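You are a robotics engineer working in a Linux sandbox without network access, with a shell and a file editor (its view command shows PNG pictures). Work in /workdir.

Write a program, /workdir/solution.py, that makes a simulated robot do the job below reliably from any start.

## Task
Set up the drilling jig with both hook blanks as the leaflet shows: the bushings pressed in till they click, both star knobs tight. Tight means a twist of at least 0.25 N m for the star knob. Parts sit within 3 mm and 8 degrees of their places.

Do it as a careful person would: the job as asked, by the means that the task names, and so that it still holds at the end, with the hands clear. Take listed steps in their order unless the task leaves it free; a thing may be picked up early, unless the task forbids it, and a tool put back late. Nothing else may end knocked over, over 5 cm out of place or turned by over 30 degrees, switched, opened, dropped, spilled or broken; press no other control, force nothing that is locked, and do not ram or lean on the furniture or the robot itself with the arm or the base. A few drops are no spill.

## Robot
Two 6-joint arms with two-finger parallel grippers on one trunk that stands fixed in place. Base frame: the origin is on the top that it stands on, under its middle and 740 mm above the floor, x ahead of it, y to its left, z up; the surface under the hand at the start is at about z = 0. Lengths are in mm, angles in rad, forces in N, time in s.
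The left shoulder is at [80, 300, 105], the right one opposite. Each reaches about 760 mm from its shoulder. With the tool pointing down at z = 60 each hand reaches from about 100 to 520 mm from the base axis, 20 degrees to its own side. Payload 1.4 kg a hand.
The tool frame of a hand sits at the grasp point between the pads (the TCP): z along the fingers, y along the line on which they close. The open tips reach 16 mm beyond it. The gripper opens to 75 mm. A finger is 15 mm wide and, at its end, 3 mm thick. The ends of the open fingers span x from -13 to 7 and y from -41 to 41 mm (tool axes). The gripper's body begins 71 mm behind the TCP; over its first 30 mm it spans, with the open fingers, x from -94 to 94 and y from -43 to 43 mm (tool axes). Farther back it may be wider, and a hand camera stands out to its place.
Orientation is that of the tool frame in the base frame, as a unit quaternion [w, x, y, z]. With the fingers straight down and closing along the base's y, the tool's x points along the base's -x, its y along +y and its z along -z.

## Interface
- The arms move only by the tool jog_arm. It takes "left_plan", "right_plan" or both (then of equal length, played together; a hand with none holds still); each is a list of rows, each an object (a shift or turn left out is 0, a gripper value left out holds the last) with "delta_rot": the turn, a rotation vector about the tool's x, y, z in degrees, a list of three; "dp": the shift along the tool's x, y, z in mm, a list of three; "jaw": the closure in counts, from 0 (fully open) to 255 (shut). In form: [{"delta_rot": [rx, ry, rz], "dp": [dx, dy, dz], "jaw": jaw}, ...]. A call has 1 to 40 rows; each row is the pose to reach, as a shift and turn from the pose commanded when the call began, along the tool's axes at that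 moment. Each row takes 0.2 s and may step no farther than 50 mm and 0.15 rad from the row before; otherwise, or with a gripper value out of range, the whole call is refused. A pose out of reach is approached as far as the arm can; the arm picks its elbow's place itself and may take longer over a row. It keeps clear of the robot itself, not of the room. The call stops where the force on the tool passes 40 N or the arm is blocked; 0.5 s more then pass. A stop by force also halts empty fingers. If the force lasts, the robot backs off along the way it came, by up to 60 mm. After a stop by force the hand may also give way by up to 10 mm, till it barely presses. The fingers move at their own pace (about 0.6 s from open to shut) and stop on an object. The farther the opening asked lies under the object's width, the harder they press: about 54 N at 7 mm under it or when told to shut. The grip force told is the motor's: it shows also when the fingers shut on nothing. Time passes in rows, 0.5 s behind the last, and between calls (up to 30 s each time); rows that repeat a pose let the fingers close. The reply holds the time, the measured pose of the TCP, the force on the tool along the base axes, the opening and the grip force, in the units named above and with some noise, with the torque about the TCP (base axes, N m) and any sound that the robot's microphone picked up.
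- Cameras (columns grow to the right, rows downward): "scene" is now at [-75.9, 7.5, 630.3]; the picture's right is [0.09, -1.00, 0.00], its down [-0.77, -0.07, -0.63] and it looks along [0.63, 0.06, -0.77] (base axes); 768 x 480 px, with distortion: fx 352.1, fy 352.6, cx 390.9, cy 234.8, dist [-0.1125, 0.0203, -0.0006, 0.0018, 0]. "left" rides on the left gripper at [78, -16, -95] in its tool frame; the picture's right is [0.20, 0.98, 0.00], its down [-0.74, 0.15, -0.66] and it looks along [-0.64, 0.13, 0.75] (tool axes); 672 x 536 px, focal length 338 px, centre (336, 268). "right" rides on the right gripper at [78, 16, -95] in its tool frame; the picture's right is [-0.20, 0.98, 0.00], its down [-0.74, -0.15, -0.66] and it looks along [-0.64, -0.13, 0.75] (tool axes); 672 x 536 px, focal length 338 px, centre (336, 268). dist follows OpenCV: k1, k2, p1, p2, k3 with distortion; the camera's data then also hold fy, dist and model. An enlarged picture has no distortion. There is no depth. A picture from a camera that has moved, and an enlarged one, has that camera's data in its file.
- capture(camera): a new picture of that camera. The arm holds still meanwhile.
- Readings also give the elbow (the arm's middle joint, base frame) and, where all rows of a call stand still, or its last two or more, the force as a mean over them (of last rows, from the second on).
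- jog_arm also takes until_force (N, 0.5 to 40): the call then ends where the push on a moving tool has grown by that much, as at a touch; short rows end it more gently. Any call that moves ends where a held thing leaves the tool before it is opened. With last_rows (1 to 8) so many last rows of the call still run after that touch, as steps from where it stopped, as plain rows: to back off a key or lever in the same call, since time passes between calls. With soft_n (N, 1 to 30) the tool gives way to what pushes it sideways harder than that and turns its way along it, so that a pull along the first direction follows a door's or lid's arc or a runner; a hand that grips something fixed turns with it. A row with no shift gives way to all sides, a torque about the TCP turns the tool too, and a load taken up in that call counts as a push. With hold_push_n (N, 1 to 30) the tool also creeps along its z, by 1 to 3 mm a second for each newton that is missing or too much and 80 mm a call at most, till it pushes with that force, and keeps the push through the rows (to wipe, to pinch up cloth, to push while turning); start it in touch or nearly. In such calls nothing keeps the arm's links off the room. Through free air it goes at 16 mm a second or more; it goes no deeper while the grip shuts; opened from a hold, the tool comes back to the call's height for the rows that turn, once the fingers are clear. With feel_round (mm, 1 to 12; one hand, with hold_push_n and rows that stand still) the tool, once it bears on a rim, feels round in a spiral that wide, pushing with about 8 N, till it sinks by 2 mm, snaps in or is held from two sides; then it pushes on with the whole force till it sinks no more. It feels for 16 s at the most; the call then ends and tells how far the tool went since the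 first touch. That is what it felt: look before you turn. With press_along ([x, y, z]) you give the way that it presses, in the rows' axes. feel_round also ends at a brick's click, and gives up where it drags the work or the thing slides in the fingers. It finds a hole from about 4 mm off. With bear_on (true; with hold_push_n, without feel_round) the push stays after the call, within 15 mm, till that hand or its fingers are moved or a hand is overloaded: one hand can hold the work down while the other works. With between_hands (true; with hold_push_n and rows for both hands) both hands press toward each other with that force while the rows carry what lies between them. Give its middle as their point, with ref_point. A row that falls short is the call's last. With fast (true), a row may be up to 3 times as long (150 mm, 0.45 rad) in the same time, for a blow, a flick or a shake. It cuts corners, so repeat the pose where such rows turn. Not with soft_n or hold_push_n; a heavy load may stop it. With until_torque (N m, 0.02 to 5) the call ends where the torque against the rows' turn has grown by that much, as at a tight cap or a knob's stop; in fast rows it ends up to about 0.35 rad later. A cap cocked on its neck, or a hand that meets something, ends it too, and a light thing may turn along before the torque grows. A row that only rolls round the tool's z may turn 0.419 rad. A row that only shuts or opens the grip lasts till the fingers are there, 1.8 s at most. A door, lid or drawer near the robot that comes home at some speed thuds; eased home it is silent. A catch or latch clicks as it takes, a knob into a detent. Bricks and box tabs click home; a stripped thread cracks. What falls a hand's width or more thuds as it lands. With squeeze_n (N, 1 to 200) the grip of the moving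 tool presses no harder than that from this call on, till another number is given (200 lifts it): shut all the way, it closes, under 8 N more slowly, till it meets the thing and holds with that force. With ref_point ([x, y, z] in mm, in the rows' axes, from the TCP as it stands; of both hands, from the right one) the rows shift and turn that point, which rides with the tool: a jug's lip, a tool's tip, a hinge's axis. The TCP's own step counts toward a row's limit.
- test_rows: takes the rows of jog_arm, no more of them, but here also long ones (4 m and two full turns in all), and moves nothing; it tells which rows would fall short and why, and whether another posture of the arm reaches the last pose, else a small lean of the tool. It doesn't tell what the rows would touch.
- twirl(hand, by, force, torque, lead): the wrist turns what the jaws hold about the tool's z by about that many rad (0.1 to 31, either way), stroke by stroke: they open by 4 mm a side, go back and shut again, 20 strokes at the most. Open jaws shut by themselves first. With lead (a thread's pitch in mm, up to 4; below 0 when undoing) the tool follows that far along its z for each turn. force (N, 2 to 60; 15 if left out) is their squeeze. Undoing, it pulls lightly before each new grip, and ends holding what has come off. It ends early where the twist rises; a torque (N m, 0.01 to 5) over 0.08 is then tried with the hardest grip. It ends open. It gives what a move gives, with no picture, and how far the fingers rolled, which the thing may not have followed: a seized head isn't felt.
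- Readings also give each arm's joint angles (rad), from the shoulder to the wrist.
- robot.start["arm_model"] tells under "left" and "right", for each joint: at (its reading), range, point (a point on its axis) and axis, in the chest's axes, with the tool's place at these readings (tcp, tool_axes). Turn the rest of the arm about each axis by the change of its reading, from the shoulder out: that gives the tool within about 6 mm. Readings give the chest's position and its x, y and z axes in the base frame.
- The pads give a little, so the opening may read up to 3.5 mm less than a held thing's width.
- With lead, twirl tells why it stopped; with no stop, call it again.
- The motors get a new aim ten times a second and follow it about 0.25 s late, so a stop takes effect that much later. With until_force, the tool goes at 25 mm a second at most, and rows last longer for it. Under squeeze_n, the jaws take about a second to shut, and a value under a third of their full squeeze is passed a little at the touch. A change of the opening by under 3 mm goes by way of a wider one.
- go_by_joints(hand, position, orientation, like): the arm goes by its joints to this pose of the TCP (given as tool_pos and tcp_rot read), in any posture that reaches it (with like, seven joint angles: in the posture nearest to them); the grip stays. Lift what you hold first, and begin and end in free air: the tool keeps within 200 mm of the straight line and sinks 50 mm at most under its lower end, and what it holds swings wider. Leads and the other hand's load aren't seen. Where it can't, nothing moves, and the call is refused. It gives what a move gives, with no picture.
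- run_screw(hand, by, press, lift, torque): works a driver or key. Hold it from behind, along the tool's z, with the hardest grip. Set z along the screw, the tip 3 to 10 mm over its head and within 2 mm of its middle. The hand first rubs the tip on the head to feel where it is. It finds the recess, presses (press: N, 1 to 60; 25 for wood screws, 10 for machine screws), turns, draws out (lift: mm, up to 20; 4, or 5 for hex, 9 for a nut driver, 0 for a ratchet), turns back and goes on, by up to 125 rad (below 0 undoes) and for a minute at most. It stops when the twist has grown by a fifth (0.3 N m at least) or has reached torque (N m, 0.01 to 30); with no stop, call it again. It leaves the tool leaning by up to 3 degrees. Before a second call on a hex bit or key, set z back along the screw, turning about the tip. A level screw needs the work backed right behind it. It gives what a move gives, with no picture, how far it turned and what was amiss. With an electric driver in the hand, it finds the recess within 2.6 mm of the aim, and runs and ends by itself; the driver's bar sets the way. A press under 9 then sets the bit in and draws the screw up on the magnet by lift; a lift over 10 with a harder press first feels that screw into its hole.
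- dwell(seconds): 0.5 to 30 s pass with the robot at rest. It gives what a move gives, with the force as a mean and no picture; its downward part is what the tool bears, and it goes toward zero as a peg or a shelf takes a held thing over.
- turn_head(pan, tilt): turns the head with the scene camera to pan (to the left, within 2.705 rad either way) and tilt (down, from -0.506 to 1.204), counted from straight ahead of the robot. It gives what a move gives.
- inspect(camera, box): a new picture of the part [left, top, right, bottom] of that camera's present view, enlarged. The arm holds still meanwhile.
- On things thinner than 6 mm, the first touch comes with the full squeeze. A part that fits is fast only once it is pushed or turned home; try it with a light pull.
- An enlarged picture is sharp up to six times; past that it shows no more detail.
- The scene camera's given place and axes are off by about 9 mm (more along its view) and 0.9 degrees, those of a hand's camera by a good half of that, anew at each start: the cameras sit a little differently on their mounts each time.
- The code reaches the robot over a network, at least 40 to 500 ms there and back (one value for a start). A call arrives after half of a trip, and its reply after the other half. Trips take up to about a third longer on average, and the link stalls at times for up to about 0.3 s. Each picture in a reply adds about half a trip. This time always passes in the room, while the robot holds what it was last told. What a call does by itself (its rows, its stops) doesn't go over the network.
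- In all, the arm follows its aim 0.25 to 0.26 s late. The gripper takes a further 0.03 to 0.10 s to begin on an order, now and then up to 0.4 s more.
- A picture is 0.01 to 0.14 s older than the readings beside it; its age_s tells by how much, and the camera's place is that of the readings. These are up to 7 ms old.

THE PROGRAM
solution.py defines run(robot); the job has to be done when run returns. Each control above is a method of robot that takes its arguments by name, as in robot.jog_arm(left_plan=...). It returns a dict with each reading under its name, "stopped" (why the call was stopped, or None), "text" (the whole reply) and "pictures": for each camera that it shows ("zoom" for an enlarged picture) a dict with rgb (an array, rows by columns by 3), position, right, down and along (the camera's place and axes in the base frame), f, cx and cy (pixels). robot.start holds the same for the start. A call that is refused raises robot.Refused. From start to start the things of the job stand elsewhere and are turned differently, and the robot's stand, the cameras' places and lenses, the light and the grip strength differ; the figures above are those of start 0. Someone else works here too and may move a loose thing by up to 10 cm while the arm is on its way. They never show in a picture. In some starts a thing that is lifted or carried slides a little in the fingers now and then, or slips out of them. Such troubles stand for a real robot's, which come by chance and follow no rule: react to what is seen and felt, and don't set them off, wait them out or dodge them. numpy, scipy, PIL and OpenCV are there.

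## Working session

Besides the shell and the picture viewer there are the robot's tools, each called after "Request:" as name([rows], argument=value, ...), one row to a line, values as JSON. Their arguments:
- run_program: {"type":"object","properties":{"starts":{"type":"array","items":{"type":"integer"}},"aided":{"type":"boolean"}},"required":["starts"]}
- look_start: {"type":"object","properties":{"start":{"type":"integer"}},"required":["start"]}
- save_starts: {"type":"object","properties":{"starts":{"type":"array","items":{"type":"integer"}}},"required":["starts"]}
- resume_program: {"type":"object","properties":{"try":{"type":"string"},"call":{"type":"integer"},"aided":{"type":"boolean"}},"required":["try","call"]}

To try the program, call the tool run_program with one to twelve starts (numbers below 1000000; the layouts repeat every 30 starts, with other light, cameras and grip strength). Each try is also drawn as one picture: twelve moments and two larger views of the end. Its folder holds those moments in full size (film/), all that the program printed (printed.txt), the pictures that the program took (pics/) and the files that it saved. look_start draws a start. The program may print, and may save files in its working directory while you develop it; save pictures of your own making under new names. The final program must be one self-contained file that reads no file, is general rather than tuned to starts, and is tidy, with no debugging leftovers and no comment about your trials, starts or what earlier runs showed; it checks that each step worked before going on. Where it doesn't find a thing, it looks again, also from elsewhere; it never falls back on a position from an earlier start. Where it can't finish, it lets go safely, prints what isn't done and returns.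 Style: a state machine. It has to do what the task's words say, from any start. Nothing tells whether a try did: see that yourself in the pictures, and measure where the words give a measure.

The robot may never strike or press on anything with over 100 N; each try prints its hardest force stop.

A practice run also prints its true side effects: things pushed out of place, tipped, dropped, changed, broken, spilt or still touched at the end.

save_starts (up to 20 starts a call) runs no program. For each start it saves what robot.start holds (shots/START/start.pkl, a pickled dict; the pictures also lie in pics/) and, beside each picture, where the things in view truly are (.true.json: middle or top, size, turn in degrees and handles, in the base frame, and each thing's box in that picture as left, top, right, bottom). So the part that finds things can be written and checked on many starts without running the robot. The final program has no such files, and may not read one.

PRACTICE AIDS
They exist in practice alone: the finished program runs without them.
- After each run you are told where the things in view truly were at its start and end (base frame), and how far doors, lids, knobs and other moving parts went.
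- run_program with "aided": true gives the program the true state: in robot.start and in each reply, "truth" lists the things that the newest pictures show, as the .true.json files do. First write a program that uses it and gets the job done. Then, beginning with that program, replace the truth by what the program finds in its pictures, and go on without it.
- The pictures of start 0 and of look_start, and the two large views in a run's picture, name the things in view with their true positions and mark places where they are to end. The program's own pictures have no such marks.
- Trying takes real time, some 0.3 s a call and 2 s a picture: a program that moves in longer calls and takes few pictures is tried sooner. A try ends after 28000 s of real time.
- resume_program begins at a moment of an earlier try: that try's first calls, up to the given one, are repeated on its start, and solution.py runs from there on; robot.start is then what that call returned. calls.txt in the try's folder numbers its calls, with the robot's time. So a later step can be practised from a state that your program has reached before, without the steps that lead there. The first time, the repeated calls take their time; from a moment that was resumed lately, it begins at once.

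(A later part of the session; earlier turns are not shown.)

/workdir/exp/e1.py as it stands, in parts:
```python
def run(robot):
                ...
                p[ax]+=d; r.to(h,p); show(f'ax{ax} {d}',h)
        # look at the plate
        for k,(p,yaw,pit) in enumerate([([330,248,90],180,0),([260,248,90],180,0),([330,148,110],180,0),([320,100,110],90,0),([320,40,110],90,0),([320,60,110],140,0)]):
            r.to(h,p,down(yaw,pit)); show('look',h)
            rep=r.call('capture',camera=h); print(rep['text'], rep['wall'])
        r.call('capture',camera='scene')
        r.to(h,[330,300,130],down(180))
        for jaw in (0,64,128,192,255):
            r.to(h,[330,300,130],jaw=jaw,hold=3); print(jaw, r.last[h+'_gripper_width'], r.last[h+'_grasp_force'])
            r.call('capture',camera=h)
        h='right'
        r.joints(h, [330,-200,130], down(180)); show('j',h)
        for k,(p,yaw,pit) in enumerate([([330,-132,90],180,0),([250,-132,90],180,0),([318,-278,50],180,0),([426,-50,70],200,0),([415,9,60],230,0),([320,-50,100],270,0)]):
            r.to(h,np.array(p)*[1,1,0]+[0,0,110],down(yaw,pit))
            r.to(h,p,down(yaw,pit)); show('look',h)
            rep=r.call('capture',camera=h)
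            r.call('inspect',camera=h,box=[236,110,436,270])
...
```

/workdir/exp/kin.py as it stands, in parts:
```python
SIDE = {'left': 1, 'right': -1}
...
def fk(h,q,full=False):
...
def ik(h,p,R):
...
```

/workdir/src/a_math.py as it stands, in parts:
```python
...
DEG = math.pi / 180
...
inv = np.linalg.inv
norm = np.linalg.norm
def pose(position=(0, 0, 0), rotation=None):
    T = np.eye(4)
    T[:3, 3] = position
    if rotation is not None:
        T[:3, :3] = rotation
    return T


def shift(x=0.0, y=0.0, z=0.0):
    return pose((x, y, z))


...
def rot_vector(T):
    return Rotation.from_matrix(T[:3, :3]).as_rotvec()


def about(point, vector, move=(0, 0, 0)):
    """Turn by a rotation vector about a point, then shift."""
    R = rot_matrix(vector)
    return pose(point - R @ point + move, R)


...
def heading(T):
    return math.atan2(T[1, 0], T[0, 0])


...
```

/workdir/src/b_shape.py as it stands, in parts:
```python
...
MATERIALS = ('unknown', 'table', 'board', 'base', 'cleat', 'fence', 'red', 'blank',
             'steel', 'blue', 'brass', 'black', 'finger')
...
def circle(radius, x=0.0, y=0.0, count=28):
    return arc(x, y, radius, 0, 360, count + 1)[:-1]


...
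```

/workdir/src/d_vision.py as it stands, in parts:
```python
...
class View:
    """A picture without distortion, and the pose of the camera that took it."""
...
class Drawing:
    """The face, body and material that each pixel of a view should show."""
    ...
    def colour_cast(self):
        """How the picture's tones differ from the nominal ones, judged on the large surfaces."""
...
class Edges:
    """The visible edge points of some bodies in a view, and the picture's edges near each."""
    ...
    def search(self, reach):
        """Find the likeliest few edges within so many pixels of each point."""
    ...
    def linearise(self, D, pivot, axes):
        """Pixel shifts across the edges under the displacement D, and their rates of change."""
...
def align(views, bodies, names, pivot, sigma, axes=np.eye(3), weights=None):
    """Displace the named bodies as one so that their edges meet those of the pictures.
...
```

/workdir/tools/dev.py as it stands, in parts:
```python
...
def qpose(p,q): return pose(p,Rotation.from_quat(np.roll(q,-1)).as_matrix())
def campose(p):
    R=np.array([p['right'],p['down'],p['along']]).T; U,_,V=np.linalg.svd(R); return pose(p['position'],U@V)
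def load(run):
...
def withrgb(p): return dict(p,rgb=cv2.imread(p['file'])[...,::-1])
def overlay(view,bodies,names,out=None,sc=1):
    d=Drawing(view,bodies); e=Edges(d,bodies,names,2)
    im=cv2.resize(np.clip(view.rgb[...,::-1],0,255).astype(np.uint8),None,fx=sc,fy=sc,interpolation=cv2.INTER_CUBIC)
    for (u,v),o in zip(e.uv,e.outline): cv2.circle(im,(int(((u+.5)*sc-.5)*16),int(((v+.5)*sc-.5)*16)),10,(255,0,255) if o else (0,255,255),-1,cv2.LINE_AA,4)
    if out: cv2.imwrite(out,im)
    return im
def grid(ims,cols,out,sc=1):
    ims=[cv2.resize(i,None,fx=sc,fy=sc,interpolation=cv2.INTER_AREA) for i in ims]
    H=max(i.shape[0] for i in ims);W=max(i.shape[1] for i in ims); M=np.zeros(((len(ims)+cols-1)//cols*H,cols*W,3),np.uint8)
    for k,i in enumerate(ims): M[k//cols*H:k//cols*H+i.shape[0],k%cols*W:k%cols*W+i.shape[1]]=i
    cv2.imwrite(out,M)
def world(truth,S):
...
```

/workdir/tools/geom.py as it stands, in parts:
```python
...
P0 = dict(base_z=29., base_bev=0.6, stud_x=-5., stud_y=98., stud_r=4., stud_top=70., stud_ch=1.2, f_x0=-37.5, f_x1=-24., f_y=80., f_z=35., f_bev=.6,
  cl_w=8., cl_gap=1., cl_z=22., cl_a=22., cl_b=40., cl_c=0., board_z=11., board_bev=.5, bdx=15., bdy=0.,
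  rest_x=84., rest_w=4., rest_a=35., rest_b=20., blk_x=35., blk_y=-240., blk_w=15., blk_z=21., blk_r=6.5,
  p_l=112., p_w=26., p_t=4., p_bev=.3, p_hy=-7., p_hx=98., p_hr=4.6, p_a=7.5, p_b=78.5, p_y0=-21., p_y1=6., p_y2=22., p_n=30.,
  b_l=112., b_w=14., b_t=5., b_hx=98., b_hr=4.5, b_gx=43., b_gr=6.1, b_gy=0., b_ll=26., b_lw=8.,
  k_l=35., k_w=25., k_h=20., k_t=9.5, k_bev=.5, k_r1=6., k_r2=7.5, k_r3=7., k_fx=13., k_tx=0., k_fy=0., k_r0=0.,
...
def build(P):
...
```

View /workdir/view/a.png

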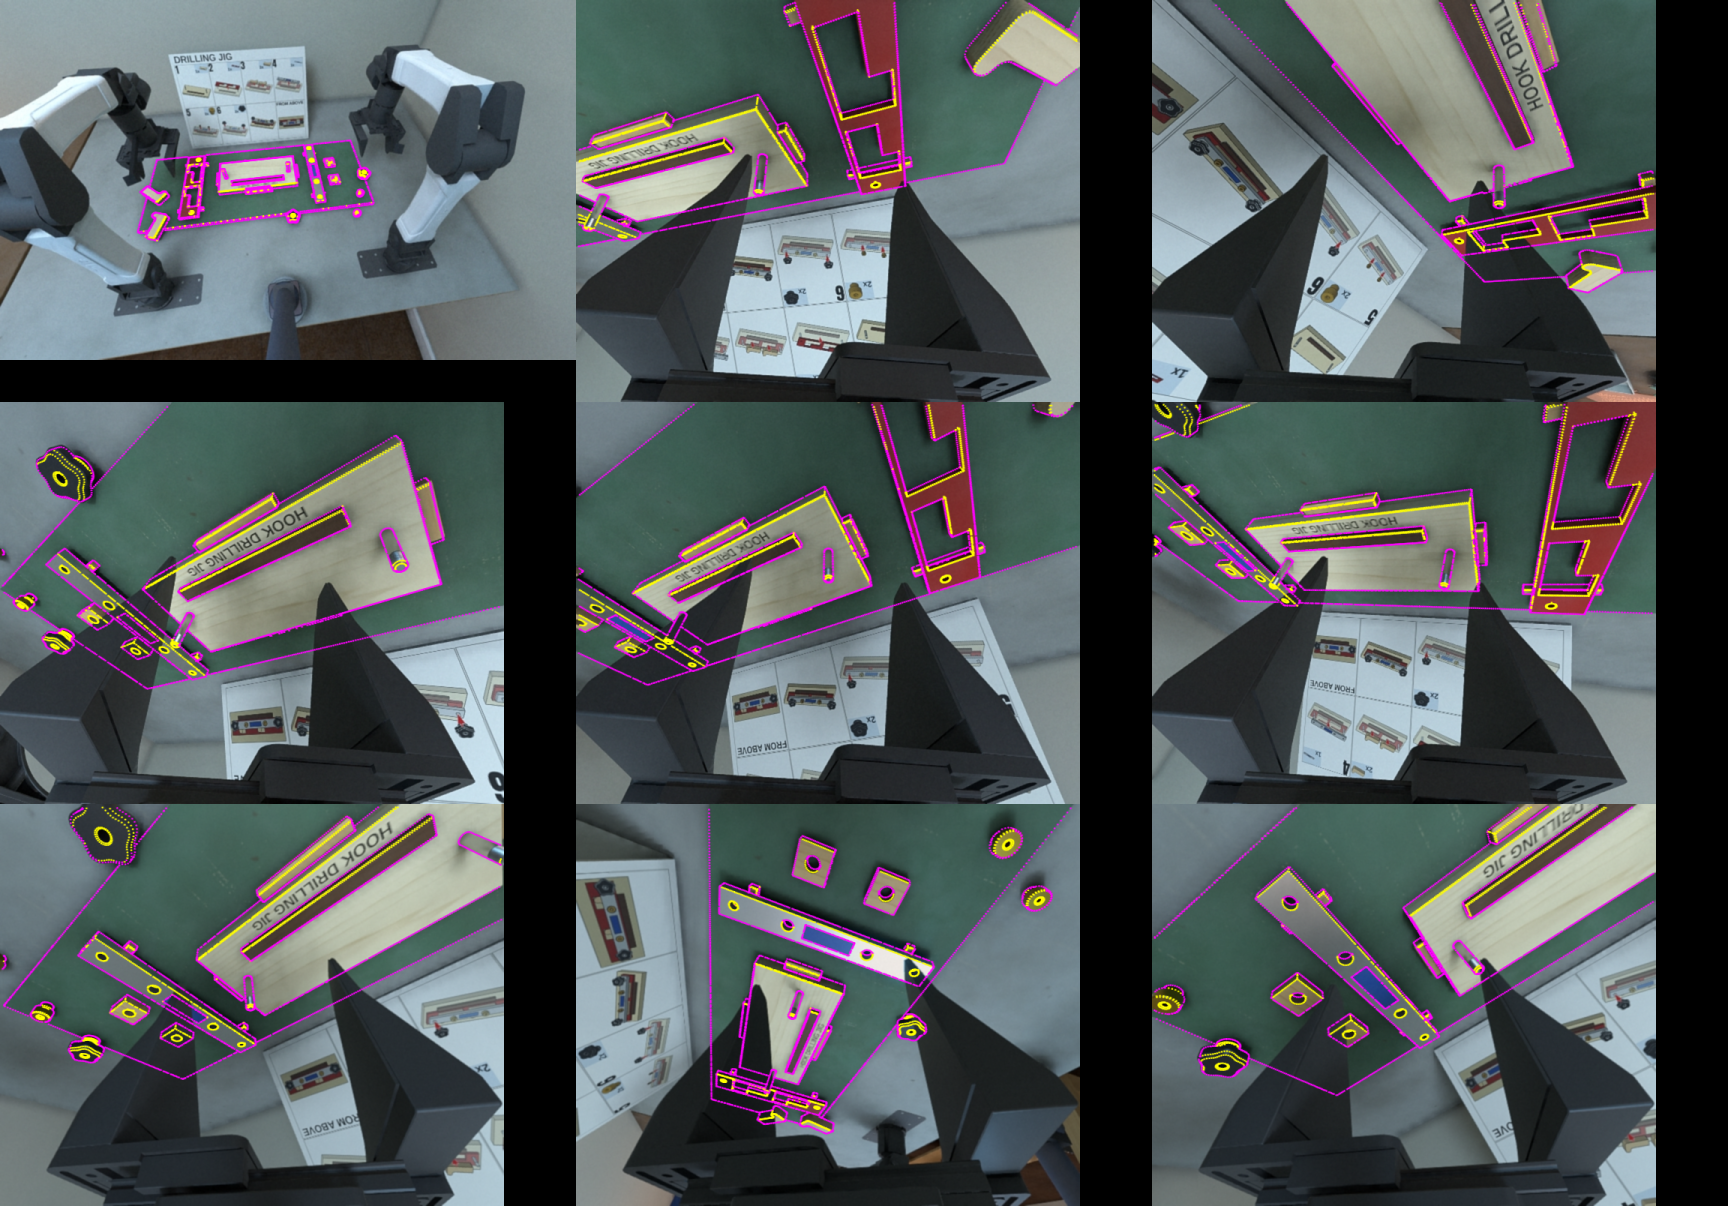

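```bash
cd /workdir; cat > tools/bundle.py <<'EOF'
exec(open('tools/dev.py').read())
import scipy.sparse as sp
P=dict(P0)
if os.path.exists('tools/P.json'): P.update(json.load(open('tools/P.json')))
runs=sys.argv[1:]
S=build(P); data=[]; poses={}; cams={}
for run in runs:
    st,pics=load(run); B=world(st['truth'],S); poses[run]={n:(n.rstrip('01'),T) for n,(s,T) in B.items()}
    key=None
    for cam,p,r in pics:
        if cam=='scene': continue
        if 'zoom' not in p['file']:
            key=p['file']; v=View(withrgb(p),campose(p))
            F=align([v],B,['board','cleats','base','plate','bar'],v.pose[:3,3],[8,8,8,3,3,3])
            if F.support<0.45 or F.count<200: print('skip',key,F.support,F.count); key=None; continue
            cams[key]=inv(F.move)@v.pose
        if key: data.append((run,cam,key,p,r))
fs={(r,c):1. for r,c,*_ in data}; pp=np.zeros(2)
names=[k for k in P if k not in('p_l','p_w','b_l','b_w','bdx','bdy','k_r0','n_neck','n_lo','n_in0','n_hubz')]
for it in range(5):
    S=build(P); dV={}
    for k in names:
        Q=dict(P); Q[k]+=0.02; S2=build(Q)
        dV[k]={n:(S2[n].vertices-S[n].vertices)/0.02 for n in S if np.abs(S2[n].vertices-S[n].vertices).max()>1e-9}
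    col={}; n=0; pri=[]
    def add(k,sig):
        global n
        col[k]=n; n+=len(sig); pri.extend(sig)
    for k in names: add(k,[1.])
    for k in cams: add(k,[10]*3+[.1]*3)
    for k in fs: add(k,[.01])
    add('pp',[.5,.5])
    for run in runs:
        for b,(s,T) in poses[run].items():
            if b not in('table','board','cleats'): add((run,b),[1,1,1e-3 if b=='base' else .2,1e-4,1e-4,.03] if b in('base','plate','bar') else [1,1,.5,.003,.003,.1])
    H=np.diag(np.array(pri)**-2.); g=np.zeros(n); rms=[]; cols={m:[] for m in range(len(MATERIALS))}
    for run,cam,key,p,r in data:
        B={b:(S[s],T) for b,(s,T) in poses[run].items()}
        v=View(withrgb(p),cams[key]); zoom=v.f/337.6; v.f*=fs[run,cam]; v.centre+=pp*zoom
        d=Drawing(v,B); v.cast=d.colour_cast()
        e=Edges(d,B,[b for b in B if b!='table'],4)
        if len(e.uv)<10: continue
        w0=(2.5,1.5,1,.7,.7)[it]*max(1,zoom*.6); e.search(int(3*w0+2))
        share=e.scores*np.exp(-.5*(e.offsets/w0)**2); tot=share.sum(1); w=tot/(tot+.08)/w0**2*.1; res=(share*e.offsets).sum(1)/(tot+1e-9)
        rms.append(np.sqrt((w*res**2).sum()/w.sum())/zoom)
        _,rates=e.linearise(np.eye(4),v.pose[:3,3],np.eye(3)); J=np.zeros((len(res),n))
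        J[:,col[key]:col[key]+6]=-rates
        J[:,col[run,cam]]=np.sum(e.normal*(e.uv-v.centre),1); J[:,col['pp']:col['pp']+2]=e.normal*zoom
        for b in set(e.owner):
            m=e.owner==b; s,T=poses[run][b]; sh=S[s]; push=rates[m,:3]; i=e.index[m]
            if (run,b) in col: J[m,col[run,b]:col[run,b]+6]=np.hstack([push,np.cross(e.points[m]-T[:3,3],push)])
            for k in names:
                if s in dV[k]:
                    D=dV[k][s]; dp=D[sh.ends[i,0]]*(1-sh.fraction[i])+D[sh.ends[i,1]]*sh.fraction[i]
                    J[m,col[k]]=np.sum(push*(dp@T[:3,:3].T),1)
        J=sp.csr_matrix(J); H+=(J.T@J.multiply(w[:,None])).toarray(); g+=J.T@(w*res)
    x=np.linalg.solve(H,g); sd=np.sqrt(np.diag(inv(H)))
    for k in names: P[k]+=x[col[k]]
    for k in('base_bev','f_bev','p_bev','k_bev','u_ch','u_hch','u_bch','n_hch'): P[k]=max(P[k],.05)
    for k in cams: y=x[col[k]:col[k]+6]; cams[k]=about(cams[k][:3,3],y[3:],y[:3])@cams[k]
    for k in fs: fs[k]*=1+x[col[k]]
    pp+=x[col['pp']:col['pp']+2]
    for run in runs:
        for b,(s,T) in poses[run].items():
            if (run,b) in col: y=x[col[run,b]:col[run,b]+6]; poses[run][b]=(s,about(T[:3,3],y[3:],y[:3])@T)
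    print(it,'rms',np.median(rms),'pp',pp,'f',np.round(list(fs.values()),4).tolist(),flush=True)
print(', '.join(f'{k}={P[k]:.2f}({sd[col[k]]:.2f})' for k in names))
for run in runs: print(run,[(b,(T[:3,3]-poses[run]['board'][1][:3,3]).round(2).tolist(),round(heading(T)/DEG,2)) for b,(s,T) in poses[run].items() if b in('base','plate','bar')])
json.dump(P,open('tools/P.json','w')); pickle.dump((data,cams,poses),open('tools/bundle.pkl','wb'))
EOF
time python3 tools/bundle.py runs/004_start0 runs/004_start8 runs/004_start13 runs/005_start8 runs/005_start12
```

```text
skip runs/004_start0/pics/084_right.png 0.40825396825396826 1575
skip runs/004_start13/pics/085_right.png 0.448559670781893 1458
skip runs/004_start13/pics/087_right.png 0.4238628872775214 1517
skip runs/005_start8/pics/066_right.png 0.4392374900714853 1259
skip runs/005_start8/pics/071_right.png 0.4194078947368421 1216
skip runs/005_start8/pics/078_right.png 0.9587628865979382 194
skip runs/005_start12/pics/102_right.png 0.40380693405846363 1471
skip runs/005_start12/pics/108_right.png 0.444844989185292 1387
0 rms 0.9564755461062171 pp [-0.03 -0.39] f [0.9986, 0.9969, 0.9983, 0.9963, 0.9987, 0.9984, 1.0007, 0.998, 1.0002, 0.998]
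1 rms 0.5727490161527892 pp [-0.03 -0.81] f [0.9969, 0.9957, 0.9973, 0.9958, 0.9974, 0.9974, 0.9992, 0.9963, 0.9983, 0.9974]
2 rms 0.46590645634359035 pp [-0.04 -1.01] f [0.9962, 0.9953, 0.9968, 0.9959, 0.9965, 0.9967, 0.9979, 0.9951, 0.997, 0.9971]
3 rms 0.3747960225920813 pp [-0.05 -0.97] f [0.9965, 0.9958, 0.9968, 0.9964, 0.9965, 0.9967, 0.9976, 0.9947, 0.9971, 0.9974]
4 rms 0.36484624950995437 pp [-0.05 -0.91] f [0.9969, 0.9961, 0.997, 0.9966, 0.9967, 0.9968, 0.9977, 0.9948, 0.9973, 0.9975]
base_z=28.30(0.03), base_bev=0.05(0.01), stud_x=-4.85(0.02), stud_y=98.08(0.02), stud_r=3.89(0.01), stud_top=69.27(0.05), stud_ch=0.79(0.03), f_x0=-37.93(0.02), f_x1=-23.33(0.02), f_y=79.61(0.03), f_z=33.49(0.05), f_bev=0.05(0.02), cl_w=9.84(0.02), cl_gap=0.89(0.02), cl_z=18.71(0.04), cl_a=22.07(0.03), cl_b=39.98(0.04), cl_c=0.01(0.04), board_z=10.41(0.04), board_bev=0.50(1.00), rest_x=84.06(0.02), rest_w=3.95(0.02), rest_a=33.99(0.03), rest_b=19.90(0.04), blk_x=35.06(0.02), blk_y=-240.17(0.03), blk_w=14.94(0.02), blk_z=21.39(0.05), blk_r=6.88(0.03), p_t=3.65(0.02), p_bev=0.05(0.01), p_hy=-7.99(0.03), p_hx=98.12(0.03), p_hr=4.58(0.02), p_a=7.37(0.02), p_b=78.75(0.02), p_y0=-20.66(0.02), p_y1=4.71(0.02), p_y2=20.74(0.02), p_n=30.74(0.04), b_t=5.10(0.02), b_hx=98.08(0.04), b_hr=4.31(0.03), b_gx=43.05(0.03), b_gr=5.97(0.02), b_gy=0.01(0.03), b_ll=25.94(0.04), b_lw=7.88(0.02), k_l=34.78(0.04), k_w=23.67(0.05), k_h=20.10(0.03), k_t=9.07(0.04), k_bev=0.05(0.02), k_r1=7.08(0.18), k_r2=7.79(0.05), k_r3=8.88(0.46), k_fx=11.30(0.39), k_tx=-0.26(0.94), k_fy=0.01(0.18), u_R=8.77(0.03), u_r=6.03(0.08), u_z=9.82(0.09), u_ch=0.05(0.04), u_hr=2.44(0.04), u_hch=0.07(0.05), u_bch=2.26(0.13), n_R=19.03(0.02), n_a=1.70(0.02), n_a2=0.02(0.03), n_z0=12.89(0.07), n_z1=21.82(0.06), n_in=2.50(0.04), n_hr=4.23(0.04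), n_hch=0.31(0.05), n_hub=10.34(0.06)
runs/004_start0 [('base', [14.97, -0.0, 0.0], -0.01), ('plate', [0.03, 200.12, 22.76], 0.03), ('bar', [-0.02, -180.21, 23.55], -0.04)]
runs/004_start8 [('base', [14.96, -0.02, 0.0], -0.0), ('plate', [-0.02, 200.15, 22.78], 0.04), ('bar', [-0.03, -180.22, 23.52], -0.04)]
runs/004_start13 [('base', [14.94, -0.02, 0.0], 0.0), ('plate', [-0.03, 200.1, 22.8], 0.03), ('bar', [-0.06, -180.19, 23.56], -0.07)]
runs/005_start8 [('base', [14.93, 0.0, 0.0], 0.02), ('plate', [-0.01, 200.13, 22.76], 0.03), ('bar', [-0.05, -180.18, 23.6], 0.02)]
runs/005_start12 [('base', [14.89, -0.03, -0.0], -0.01), ('plate', [-0.02, 200.08, 22.77], -0.01), ('bar', [-0.12, -180.27, 23.71], -0.06)]
real	2m39.304s
user	2m59.265s
sys	0m3.112s
```

```bash
cd /workdir; cat > /tmp/t.py <<'EOF'
exec(open('tools/dev.py').read())
P=json.load(open('tools/P.json')); S=build(P); data,cams,poses=pickle.load(open('tools/bundle.pkl','rb'))
ims=[]
for run,cam,key,p,r in data:
    if any(p['file'].endswith(s) for s in ('8/pics/036_zoom.png','8/pics/041_zoom.png','8/pics/061_zoom.png','8/pics/054_zoom.png','12/pics/007_zoom.png','12/pics/013_zoom.png')) and '005' in run:
        v=View(withrgb(p),cams[key]); z=v.f/337.6; v.f*=.997; v.centre+=np.array([-.05,-.91])*z
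        B={b:(S[s],T) for b,(s,T) in poses[run].items()}
        ims.append(overlay(v,B,[b for b in B if b!='table']))
grid(ims,3,'view/a.png',.9)
EOF
python3 /tmp/t.py
```

```text
(no output)
```

View /workdir/view/a.png

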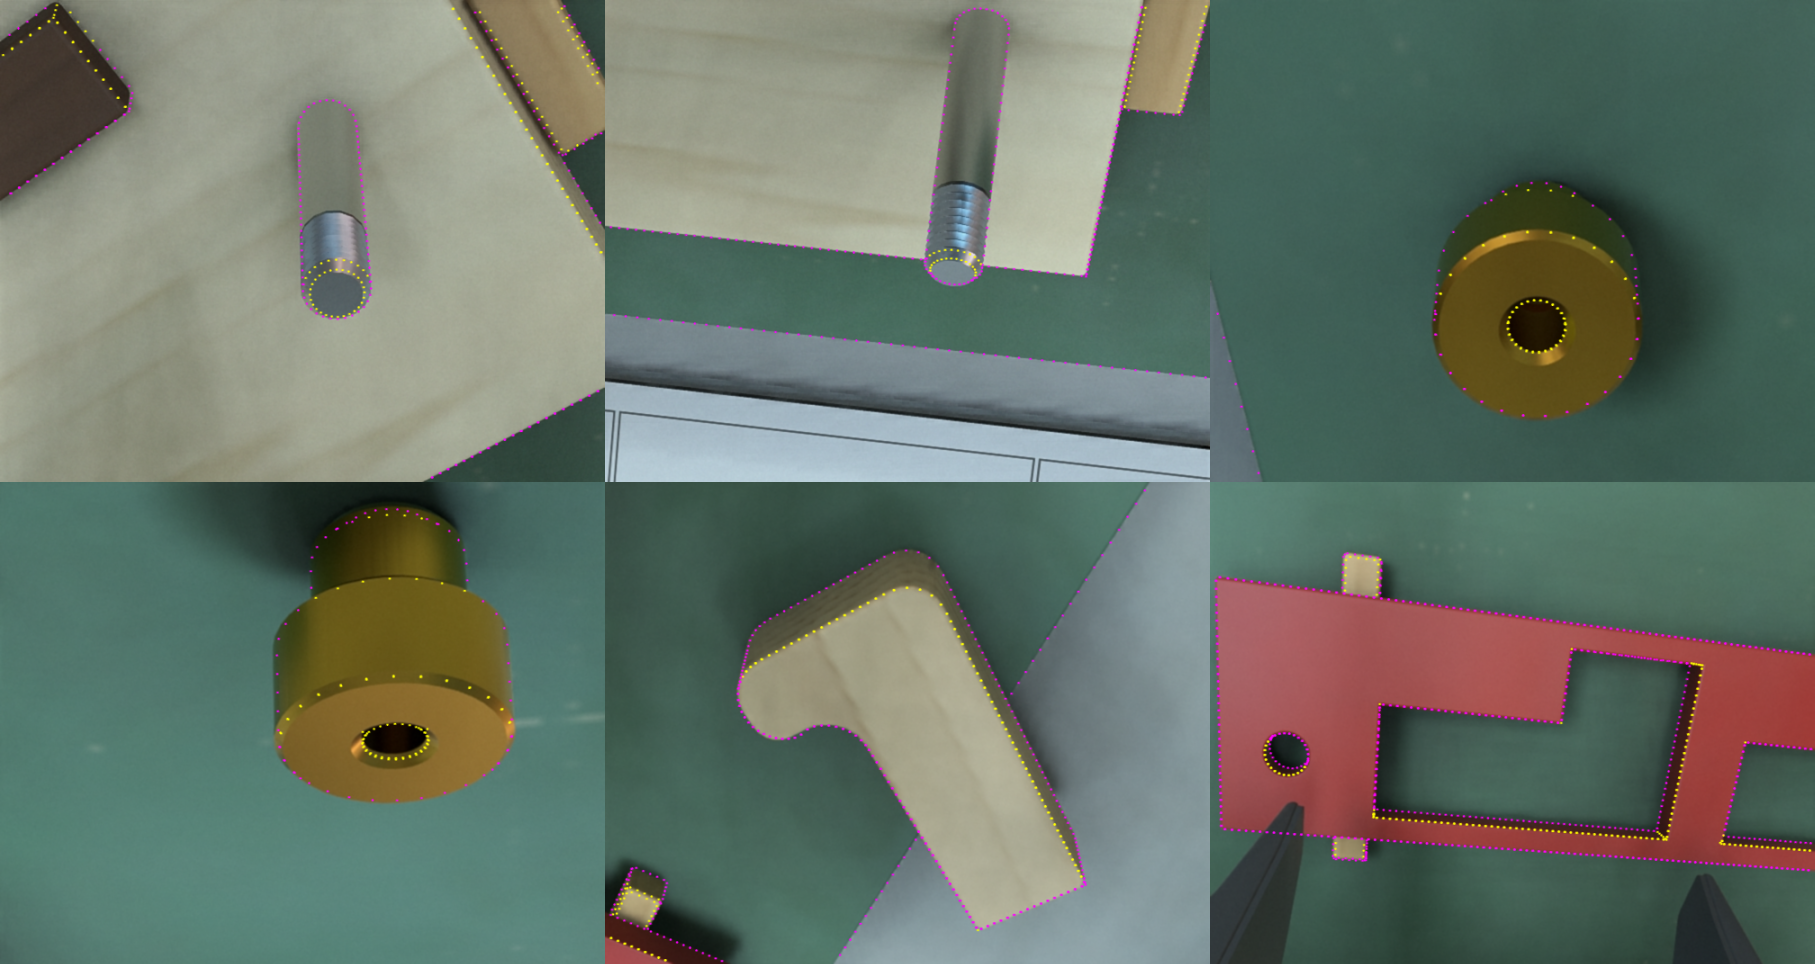

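```bash
cd /workdir
cat > tools/kinfit.py <<'EOF'
exec(open('tools/dev.py').read()); exec(open('exp/kin.py').read())
from scipy.optimize import least_squares
data,cams,poses=pickle.load(open('tools/bundle.pkl','rb'))
def mount(h):
    s=SIDE[h]; r=np.array([.2028*s,.9792,0]); a=np.array([-.643,.133*s,.7542]); a/=norm(a); r-=a*(r@a); r/=norm(r)
    return pose([78,-16*s,-95],np.stack([r,np.cross(a,r),a],1))
def torques(h,q):
    p,R,pts,ax=fk(h,q,True)
    masses=[(1,(pts[1]+pts[2])/2,1.5),(2,(pts[2]+pts[3])/2,1.0),(3,(pts[3]+pts[4])/2,.45),(4,pts[4],.4),(5,p+R@[-35,0,-90],.7)]
    return np.array([sum(ax[j]@np.cross(c-pts[j],[0,0,-9.81*m]) for k,c,m in masses if k>=j) for j in range(6)])/1000
for run in poses:
  L=pickle.load(open(run+'/log.pkl','rb'))
  for h in ('left','right'):
    rows=[]
    for rn,cam,key,p,r in data:
        if rn==run and cam==h and key==p['file']:
            T=qpose(r[h+'_tool_pos'],r[h+'_tcp_rot']); q=ik(h,T[:3,3],T[:3,:3])
            # last direction of motion of each joint
            qs=[np.delete(x[2][h+'_joint angles'],2) for x in L if h+'_joint angles' in x[2] and x[2]['time']<=r['time']]
            d=np.zeros(6)
            for a,b in zip(qs,qs[1:]): d=np.clip(d+(b-a)/0.01,-1,1)
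            rows.append((q,torques(h,q),d,shift(z=.6)@cams[key]))
    if len(rows)<18: continue
    for mode in ('off','flex','flex+back'):
        def res(x,raw=False):
            out=[]; M=about(np.zeros(3),x[9:12]*DEG); M=shift(*x[6:9])@mount(h)@M
            for q,t,d,C in rows:
                dq=x[:6]+(x[12:18]*t if mode!='off' else 0)+(x[18:24]*d if 'back' in mode else 0)
                T=pose(*fk(h,q+dq*DEG)); Tt=C@inv(M)
                out.append(np.r_[Tt[:3,3]-T[:3,3]-x[24:27],rot_vector(Tt@inv(T))/DEG*3])
            out=np.array(out)
            return out if raw else np.r_[out.ravel(),x[:6]/3,x[6:9]/8,x[9:12]/.7,x[12:24]/2,x[24:27]/.5]
        f=least_squares(res,np.zeros(27),loss='soft_l1'); x=f.x; e=res(x,True)
        print(run[5:],h,mode,'rms',np.sqrt((e**2).mean(0))/[1,1,1,3,3,3],'off',x[:6],'mnt',x[6:12])
        if mode!='off': print('        flex',x[12:18],'back',x[18:24], x[24:27])
EOF
python3 tools/kinfit.py
```

```text
004_start0 left off rms [0.6  0.49 0.51 0.27 0.15 0.14] off [0.24 0.12 0.24 0.17 1.02 0.84] mnt [-1.76  0.01  6.96  0.11 -0.65 -0.68]
004_start0 left flex rms [0.5  0.52 0.5  0.27 0.14 0.13] off [ 0.19  0.2  -0.84  0.34  1.01  0.81] mnt [-1.73 -0.02  7.96  0.17 -0.65 -0.66]
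        flex [ 0.   -0.01  0.16  0.4   0.3   0.15] back [-0. -0.  0.  0.  0. -0.] [ 0.47 -0.1  -0.01]
004_start0 left flex+back rms [0.5  0.48 0.49 0.26 0.14 0.12] off [ 0.19  0.26 -0.76  0.29  1.    0.8 ] mnt [-1.64  0.04  7.72  0.16 -0.64 -0.66]
        flex [ 0.   -0.01  0.14  0.34  0.46  0.03] back [-0.05  0.01  0.03  0.01  0.03 -0.03] [ 0.25 -0.05 -0.01]
004_start0 right off rms [0.54 0.71 1.05 0.32 0.26 0.15] off [ 0.29  0.32  0.39  1.2   0.56 -0.64] mnt [  3.2    4.14 -10.25  -0.06   0.15   0.03]
004_start0 right flex rms [0.47 0.64 0.85 0.28 0.17 0.15] off [ 0.22 -0.16 -4.23  1.81  0.61 -0.7 ] mnt [ 3.33  4.02 -6.9   0.06  0.21  0.08]
        flex [0.   0.06 0.76 0.43 1.4  0.07] back [ 0. -0. -0.  0.  0. -0.] [ 5.1   0.73 -0.01]
004_start0 right flex+back rms [0.46 0.59 0.8  0.23 0.13 0.16] off [ 0.13 -0.01 -4.76  1.9   0.63 -0.75] mnt [ 3.34  3.99 -6.67  0.02  0.24  0.09]
        flex [ 0.    0.09  0.79  0.45 -0.49  0.06] back [-0.1  -0.09  0.01  0.01 -0.23 -0.03] [ 3.8  0.3 -0. ]
004_start8 left off rms [0.48 0.66 0.23 0.12 0.13 0.13] off [ 1.05  0.09 -0.18 -3.7   2.85 -2.38] mnt [-4.35  1.07  3.56  0.12 -0.13  0.02]
004_start8 left flex rms [0.49 0.66 0.2  0.09 0.1  0.13] off [ 1.07 -0.04  0.14 -3.54  2.86 -2.36] mnt [-4.34  1.09  4.57  0.22 -0.14  0.01]
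        flex [-0.    0.   -0.09  0.21  1.04  0.02] back [ 0. -0. -0.  0.  0. -0.] [-15.25  -2.3    0.03]
004_start8 left flex+back rms [0.48 0.67 0.19 0.1  0.11 0.12] off [ 1.07 -0.12  0.31 -3.53  2.85 -2.35] mnt [-4.32  1.09  4.55  0.22 -0.14  0.01]
        flex [ 0.    0.01 -0.12  0.18  0.82 -0.09] back [-0.   -0.01 -0.   -0.01 -0.04 -0.05] [-15.1   -2.36   0.03]
004_start8 right off rms [0.55 0.6  1.15 0.34 0.28 0.14] off [ 0.05  0.19  0.25 -1.56 -0.43 -3.  ] mnt [-2.23 -1.57  0.6   0.13 -0.11 -0.21]
004_start8 right flex rms [0.54 0.63 0.77 0.33 0.19 0.14] off [ 0.12 -1.   -3.85 -1.26 -0.38 -2.93] mnt [-2.31 -1.84  2.5   0.23 -0.07 -0.17]
        flex [-0.    0.12  0.78 -0.26  1.04  0.1 ] back [ 0.  0. -0. -0.  0. -0.] [-4.9   1.82  0.05]
004_start8 right flex+back rms [0.52 0.61 0.76 0.28 0.16 0.13] off [ 0.08 -0.7  -4.5  -1.15 -0.38 -2.95] mnt [-2.33 -1.89  2.79  0.19 -0.06 -0.16]
        flex [ 0.    0.11  0.84 -0.25 -0.1  -0.01] back [-0.05  0.01  0.02  0.   -0.15 -0.06] [-5.88  1.51  0.06]
004_start13 left off rms [0.72 0.58 0.89 0.39 0.24 0.19] off [ 0.33  0.38  0.43  1.44  0.83 -1.5 ] mnt [-2.86  0.81  0.96 -0.24 -0.12 -0.06]
004_start13 left flex rms [0.59 0.63 0.87 0.39 0.18 0.18] off [ 0.24  0.12 -1.63  1.81  0.83 -1.57] mnt [-2.88  0.72  3.15 -0.13 -0.14 -0.06]
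        flex [-0.    0.03  0.31  0.59  0.87  0.44] back [-0. -0.  0. -0. -0. -0.] [ 6.48 -0.7   0.  ]
004_start13 left flex+back rms [0.58 0.6  0.83 0.38 0.18 0.2 ] off [ 0.23  0.24 -1.65  1.69  0.86 -1.58] mnt [-2.82  0.8   2.6  -0.13 -0.16 -0.07]
        flex [0.   0.05 0.29 0.67 0.94 0.27] back [-0.09 -0.07  0.03  0.05  0.03 -0.02] [ 5.71 -0.42 -0.01]
004_start13 right off rms [0.43 0.56 1.05 0.27 0.18 0.14] off [ 0.44 -0.02  0.1  -2.13  0.62 -1.71] mnt [10.72  0.12 -6.86  0.2   0.07 -0.01]
004_start13 right flex rms [0.4  0.58 0.84 0.25 0.13 0.14] off [ 0.43 -0.52 -4.21 -1.75  0.65 -1.7 ] mnt [10.78  0.06 -5.07  0.24  0.08 -0.  ]
        flex [-0.    0.08  0.77 -0.21  0.78  0.06] back [-0.  0.  0. -0. -0. -0.] [-8.92  0.85  0.03]
004_start13 right flex+back rms [0.39 0.59 0.79 0.24 0.12 0.11] off [ 0.42 -0.55 -4.37 -1.78  0.65 -1.73] mnt [10.76  0.1  -5.21  0.25  0.09 -0.  ]
        flex [ 0.    0.1   0.79 -0.16  0.37  0.09] back [-0.02 -0.08 -0.    0.03 -0.04 -0.09] [-9.27  0.71  0.04]
```

```bash
cd /workdir; python3 - <<'EOF'
s=open('tools/kinfit.py').read()
s=s[:s.index("    for mode in")]+'''    for mode in ('off','flex','flex+sign','flex+sign+back','flex+sign+geo'):
        def res(x,raw=False):
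            out=[]; M=about(np.zeros(3),x[9:12]*DEG); M=shift(*x[6:9])@mount(h)@M
            for q,t,d,C in rows:
                dq=x[:6]+(x[12:18]*t if mode!='off' else 0)+(x[18:24]*d if 'back' in mode else 0)+(x[27:33]*np.tanh(t/.05) if 'sign' in mode else 0)
                T=pose(*fk(h,q+dq*DEG)); Tt=C@inv(M)
                if 'geo' in mode:
                    p,R,pts,ax=fk(h,q,True); 
                    T=about(pts[0],np.r_[x[33:35],0]*DEG)@about(pts[2],np.cross(ax[1],UP)*x[35]*DEG+UP*x[36]*DEG)@about(pts[3],np.cross(ax[1],UP)*x[37]*DEG)@T@about(np.array([-44,0,-166.]),np.r_[x[38:40],0]*DEG)
                out.append(np.r_[Tt[:3,3]-T[:3,3]-x[24:27],rot_vector(Tt@inv(T))/DEG*3])
            out=np.array(out)
            return out if raw else np.r_[out.ravel()*2,x[:3]/.5,x[3:6]/3,x[6:9]/8,x[9:12]/.5,x[12:15]/.2,x[15:24]/1,x[24:27]/10,x[27:]/.5]
        f=least_squares(res,np.zeros(40)); x=f.x; e=res(x,True)
        print(run[5:],h,mode,'rms',np.sqrt((e**2).mean(0))/[1,1,1,3,3,3],'off',x[:6],'mnt',x[6:12],'w',x[24:27])
        if 'back' in mode or 'geo' in mode: print('        flex',x[13:18],'back',x[18:24],'sign',x[30:33],'geo',x[33:])
'''
open('tools/kinfit2.py','w').write(s)
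EOF
python3 tools/kinfit2.py | grep -v ' off rms'
```

```text
004_start0 left flex rms [0.49 0.48 0.49 0.26 0.15 0.13] off [ 0.17 -0.04 -0.13  0.47  1.02  0.81] mnt [-1.77  0.09  7.51  0.17 -0.68 -0.65] w [ 1.28 -0.6  -1.01]
004_start0 left flex+sign rms [0.46 0.4  0.5  0.25 0.14 0.13] off [ 0.11 -0.04 -0.1   0.48  1.02  0.75] mnt [-1.68  0.03  7.54  0.2  -0.69 -0.66] w [ 1.25 -0.9  -0.84]
004_start0 left flex+sign+back rms [0.47 0.4  0.49 0.25 0.14 0.12] off [ 0.11 -0.02 -0.1   0.4   1.02  0.76] mnt [-1.65  0.05  7.52  0.21 -0.69 -0.66] w [ 0.96 -0.77 -0.57]
        flex [ 0.01  0.05 -0.29 -0.17  0.  ] back [-0.03 -0.01  0.01  0.01  0.03 -0.03] sign [0.18 0.12 0.01] geo [0. 0. 0. 0. 0. 0. 0.]
004_start0 left flex+sign+geo rms [0.35 0.34 0.23 0.08 0.1  0.12] off [-0.04  0.24 -0.01  0.51  0.54  0.81] mnt [-1.55  0.92  8.31  0.14 -0.34 -0.33] w [ 2.06 -0.22 -0.68]
        flex [ 0.02  0.02 -0.06  0.27  0.02] back [-0. -0. -0.  0.  0.  0.] sign [0.15 0.14 0.11] geo [ 0.05 -0.89  0.32 -0.13 -0.23  0.48 -0.01]
004_start0 right flex rms [0.51 0.51 0.93 0.26 0.18 0.15] off [ 0.22 -0.5  -1.08  1.34  0.62 -0.8 ] mnt [ 3.29  4.15 -8.82  0.05  0.17  0.17] w [6.2  1.61 0.02]
004_start0 right flex+sign rms [0.51 0.42 0.93 0.25 0.16 0.15] off [ 0.15 -0.26 -0.71  1.09  0.63 -0.85] mnt [ 3.33  4.17 -8.99  0.07  0.18  0.18] w [5.99 1.91 1.18]
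004_start0 right flex+sign+back rms [0.47 0.43 0.87 0.2  0.14 0.15] off [ 0.15 -0.25 -0.79  1.2   0.65 -0.82] mnt [ 3.31  4.12 -8.54  0.05  0.2   0.17] w [5.3  1.39 1.15]
        flex [ 0.11  0.39  0.09 -0.26  0.01] back [-0.05 -0.09 -0.    0.   -0.15 -0.04] sign [0.16 0.02 0.05] geo [0. 0. 0. 0. 0. 0. 0.]
004_start0 right flex+sign+geo rms [0.42 0.4  0.22 0.07 0.08 0.14] off [ 0.16  0.14  0.03  1.79  0.19 -0.97] mnt [ 3.07  3.73 -8.55  0.    0.11  0.03] w [ 6.83  0.81 -2.12]
        flex [ 0.03 -0.02  0.17  0.61  0.01] back [-0. -0. -0.  0. -0. -0.] sign [0.09 0.08 0.08] geo [-0.26 -0.85  0.24 -0.25  0.   -0.11  0.11]
004_start8 left flex rms [0.34 0.56 0.21 0.08 0.09 0.13] off [ 0.73  0.19 -0.01 -4.03  2.78 -2.7 ] mnt [-4.27  0.99  5.36  0.24 -0.1   0.02] w [-16.89  -3.6    2.92]
004_start8 left flex+sign rms [0.32 0.51 0.23 0.07 0.1  0.12] off [ 0.73  0.07  0.   -4.03  2.77 -2.7 ] mnt [-4.25  0.97  5.55  0.26 -0.1   0.01] w [-16.86  -3.62   3.07]
004_start8 left flex+sign+back rms [0.32 0.48 0.22 0.07 0.1  0.11] off [ 0.73  0.11  0.01 -4.07  2.76 -2.7 ] mnt [-4.18  0.98  5.44  0.26 -0.1   0.02] w [-17.14  -3.52   3.16]
        flex [ 0.   -0.02  0.3  -0.3  -0.01] back [-0.03 -0.01  0.01  0.   -0.02 -0.05] sign [ 0.02  0.22 -0.05] geo [0. 0. 0. 0. 0. 0. 0.]
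004_start8 left flex+sign+geo rms [0.32 0.5  0.19 0.06 0.08 0.12] off [ 0.73  0.14 -0.04 -4.07  2.79 -2.66] mnt [-4.38  1.04  6.    0.15 -0.07  0.04] w [-16.73  -3.75   3.36]
        flex [ 0.01  0.02  0.26 -0.    0.  ] back [-0.  0. -0.  0.  0.  0.] sign [0.04 0.23 0.03] geo [-0.16 -0.17  0.25 -0.05 -0.19  0.06  0.11]
004_start8 right flex rms [0.55 0.6  0.87 0.27 0.18 0.14] off [-0.26 -0.58 -1.07 -1.61 -0.44 -3.36] mnt [-2.23 -1.63  2.05  0.25 -0.09 -0.12] w [-6.88  3.26  0.82]
004_start8 right flex+sign rms [0.54 0.52 0.85 0.26 0.17 0.13] off [-0.31 -0.3  -0.75 -1.74 -0.43 -3.41] mnt [-2.18 -1.61  2.26  0.27 -0.08 -0.11] w [-7.04  3.56  1.67]
004_start8 right flex+sign+back rms [0.5  0.49 0.86 0.21 0.14 0.13] off [-0.37 -0.15 -0.78 -2.06 -0.41 -3.43] mnt [-2.22 -1.59  2.29  0.22 -0.06 -0.11] w [-8.2   3.27  3.28]
        flex [ 0.08  0.4   0.09 -1.   -0.  ] back [-0.07 -0.05 -0.06  0.01 -0.15 -0.06] sign [ 0.14  0.09 -0.01] geo [0. 0. 0. 0. 0. 0. 0.]
004_start8 right flex+sign+geo rms [0.39 0.44 0.24 0.05 0.09 0.12] off [-0.34  0.22  0.12 -1.66 -0.95 -3.37] mnt [-2.48 -1.82  3.55  0.16 -0.01 -0.12] w [-5.84  1.95  1.71]
        flex [ 0.03  0.02  0.27 -0.28  0.02] back [-0. -0. -0.  0.  0. -0.] sign [0.05 0.21 0.12] geo [-0.23 -1.05  0.24 -0.09 -0.05  0.05  0.18]
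004_start13 left flex rms [0.55 0.54 0.88 0.37 0.21 0.18] off [ 0.18 -0.2  -0.35  1.88  0.83 -1.73] mnt [-2.9   0.67  1.91 -0.14 -0.11 -0.15] w [ 7.52 -1.79 -1.47]
004_start13 left flex+sign rms [0.49 0.56 0.88 0.36 0.19 0.17] off [ 0.11 -0.11 -0.33  2.12  0.83 -1.79] mnt [-2.82  0.63  1.99 -0.11 -0.12 -0.16] w [ 7.39 -2.14 -2.23]
004_start13 left flex+sign+back rms [0.52 0.55 0.84 0.35 0.18 0.17] off [ 0.11 -0.1  -0.32  2.13  0.85 -1.77] mnt [-2.78  0.62  1.85 -0.08 -0.14 -0.16] w [ 6.97 -1.92 -2.59]
        flex [0.07 0.08 0.1  0.04 0.04] back [-0.04 -0.07  0.01  0.06  0.03 -0.01] sign [0.2  0.16 0.18] geo [0. 0. 0. 0. 0. 0. 0.]
004_start13 left flex+sign+geo rms [0.41 0.51 0.16 0.07 0.08 0.13] off [-0.07  0.33  0.03  2.09 -0.21 -1.7 ] mnt [-2.75  1.07  2.53 -0.04 -0.08 -0.02] w [ 8.4  -1.25 -2.13]
        flex [ 0.03 -0.01  0.47  0.49  0.03] back [ 0.  0. -0. -0.  0.  0.] sign [0.1  0.15 0.17] geo [ 0.13 -1.2   0.27 -0.09  0.05  0.05 -0.04]
004_start13 right flex rms [0.44 0.54 0.95 0.22 0.13 0.14] off [ 0.21 -0.37 -1.01 -2.46  0.63 -2.  ] mnt [10.76  0.23 -6.33  0.26  0.05  0.05] w [-9.67  1.85  1.73]
004_start13 right flex+sign rms [0.43 0.51 0.92 0.22 0.13 0.14] off [ 0.18 -0.2  -0.75 -2.45  0.63 -2.02] mnt [10.8   0.26 -6.17  0.27  0.05  0.06] w [-9.72  1.95  1.91]
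004_start13 right flex+sign+back rms [0.43 0.51 0.87 0.2  0.13 0.11] off [ 0.19 -0.19 -0.75 -2.72  0.64 -2.02] mnt [10.75  0.29 -6.02  0.28  0.06  0.05] w [-10.24   1.57   3.08]
        flex [ 0.08  0.39  0.26 -0.23  0.01] back [-0.04 -0.08 -0.01  0.04 -0.05 -0.1 ] sign [0.05 0.05 0.03] geo [0. 0. 0. 0. 0. 0. 0.]
004_start13 right flex+sign+geo rms [0.35 0.39 0.21 0.06 0.08 0.13] off [-0.09  0.1  -0.08 -2.16  0.19 -1.98] mnt [10.47 -0.08 -6.04  0.11  0.06  0.  ] w [-8.75  1.05 -0.07]
        flex [0.02 0.06 0.12 0.02 0.01] back [-0. -0. -0. -0. -0. -0.] sign [0.03 0.13 0.03] geo [-0.25 -0.75 -0.02  0.17  0.08 -0.07  0.23]
```

```bash
cd /workdir
cat > /tmp/t.py <<'EOF'
exec(open('tools/dev.py').read())
st,pics=load('runs/004_start0'); ims=[]
for cam,p,r in (pics[24],pics[-4]):
    print(cam,p['file'],r[cam+'_gripper_width'])
    im=cv2.imread(p['file']); im=(np.clip(im/140.,0,1)**.8*255).astype(np.uint8)[170:]
    im=cv2.resize(im,None,fx=2,fy=2,interpolation=cv2.INTER_CUBIC)
    for u in range(0,672,50):
        for v in range(200,536,50):
            cv2.circle(im,(2*u,2*(v-170)),2,(0,0,255),-1)
            if v==200: cv2.putText(im,str(u),(2*u,50),0,.5,(0,0,255))
            if u==0: cv2.putText(im,str(v),(4,2*(v-170)),0,.5,(0,0,255))
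    ims.append(im)
grid(ims,1,'view/a.png')
EOF
python3 /tmp/t.py
```

```text
left runs/004_start0/pics/061_left.png 56.9
right runs/004_start0/pics/128_right.png 56.9
```

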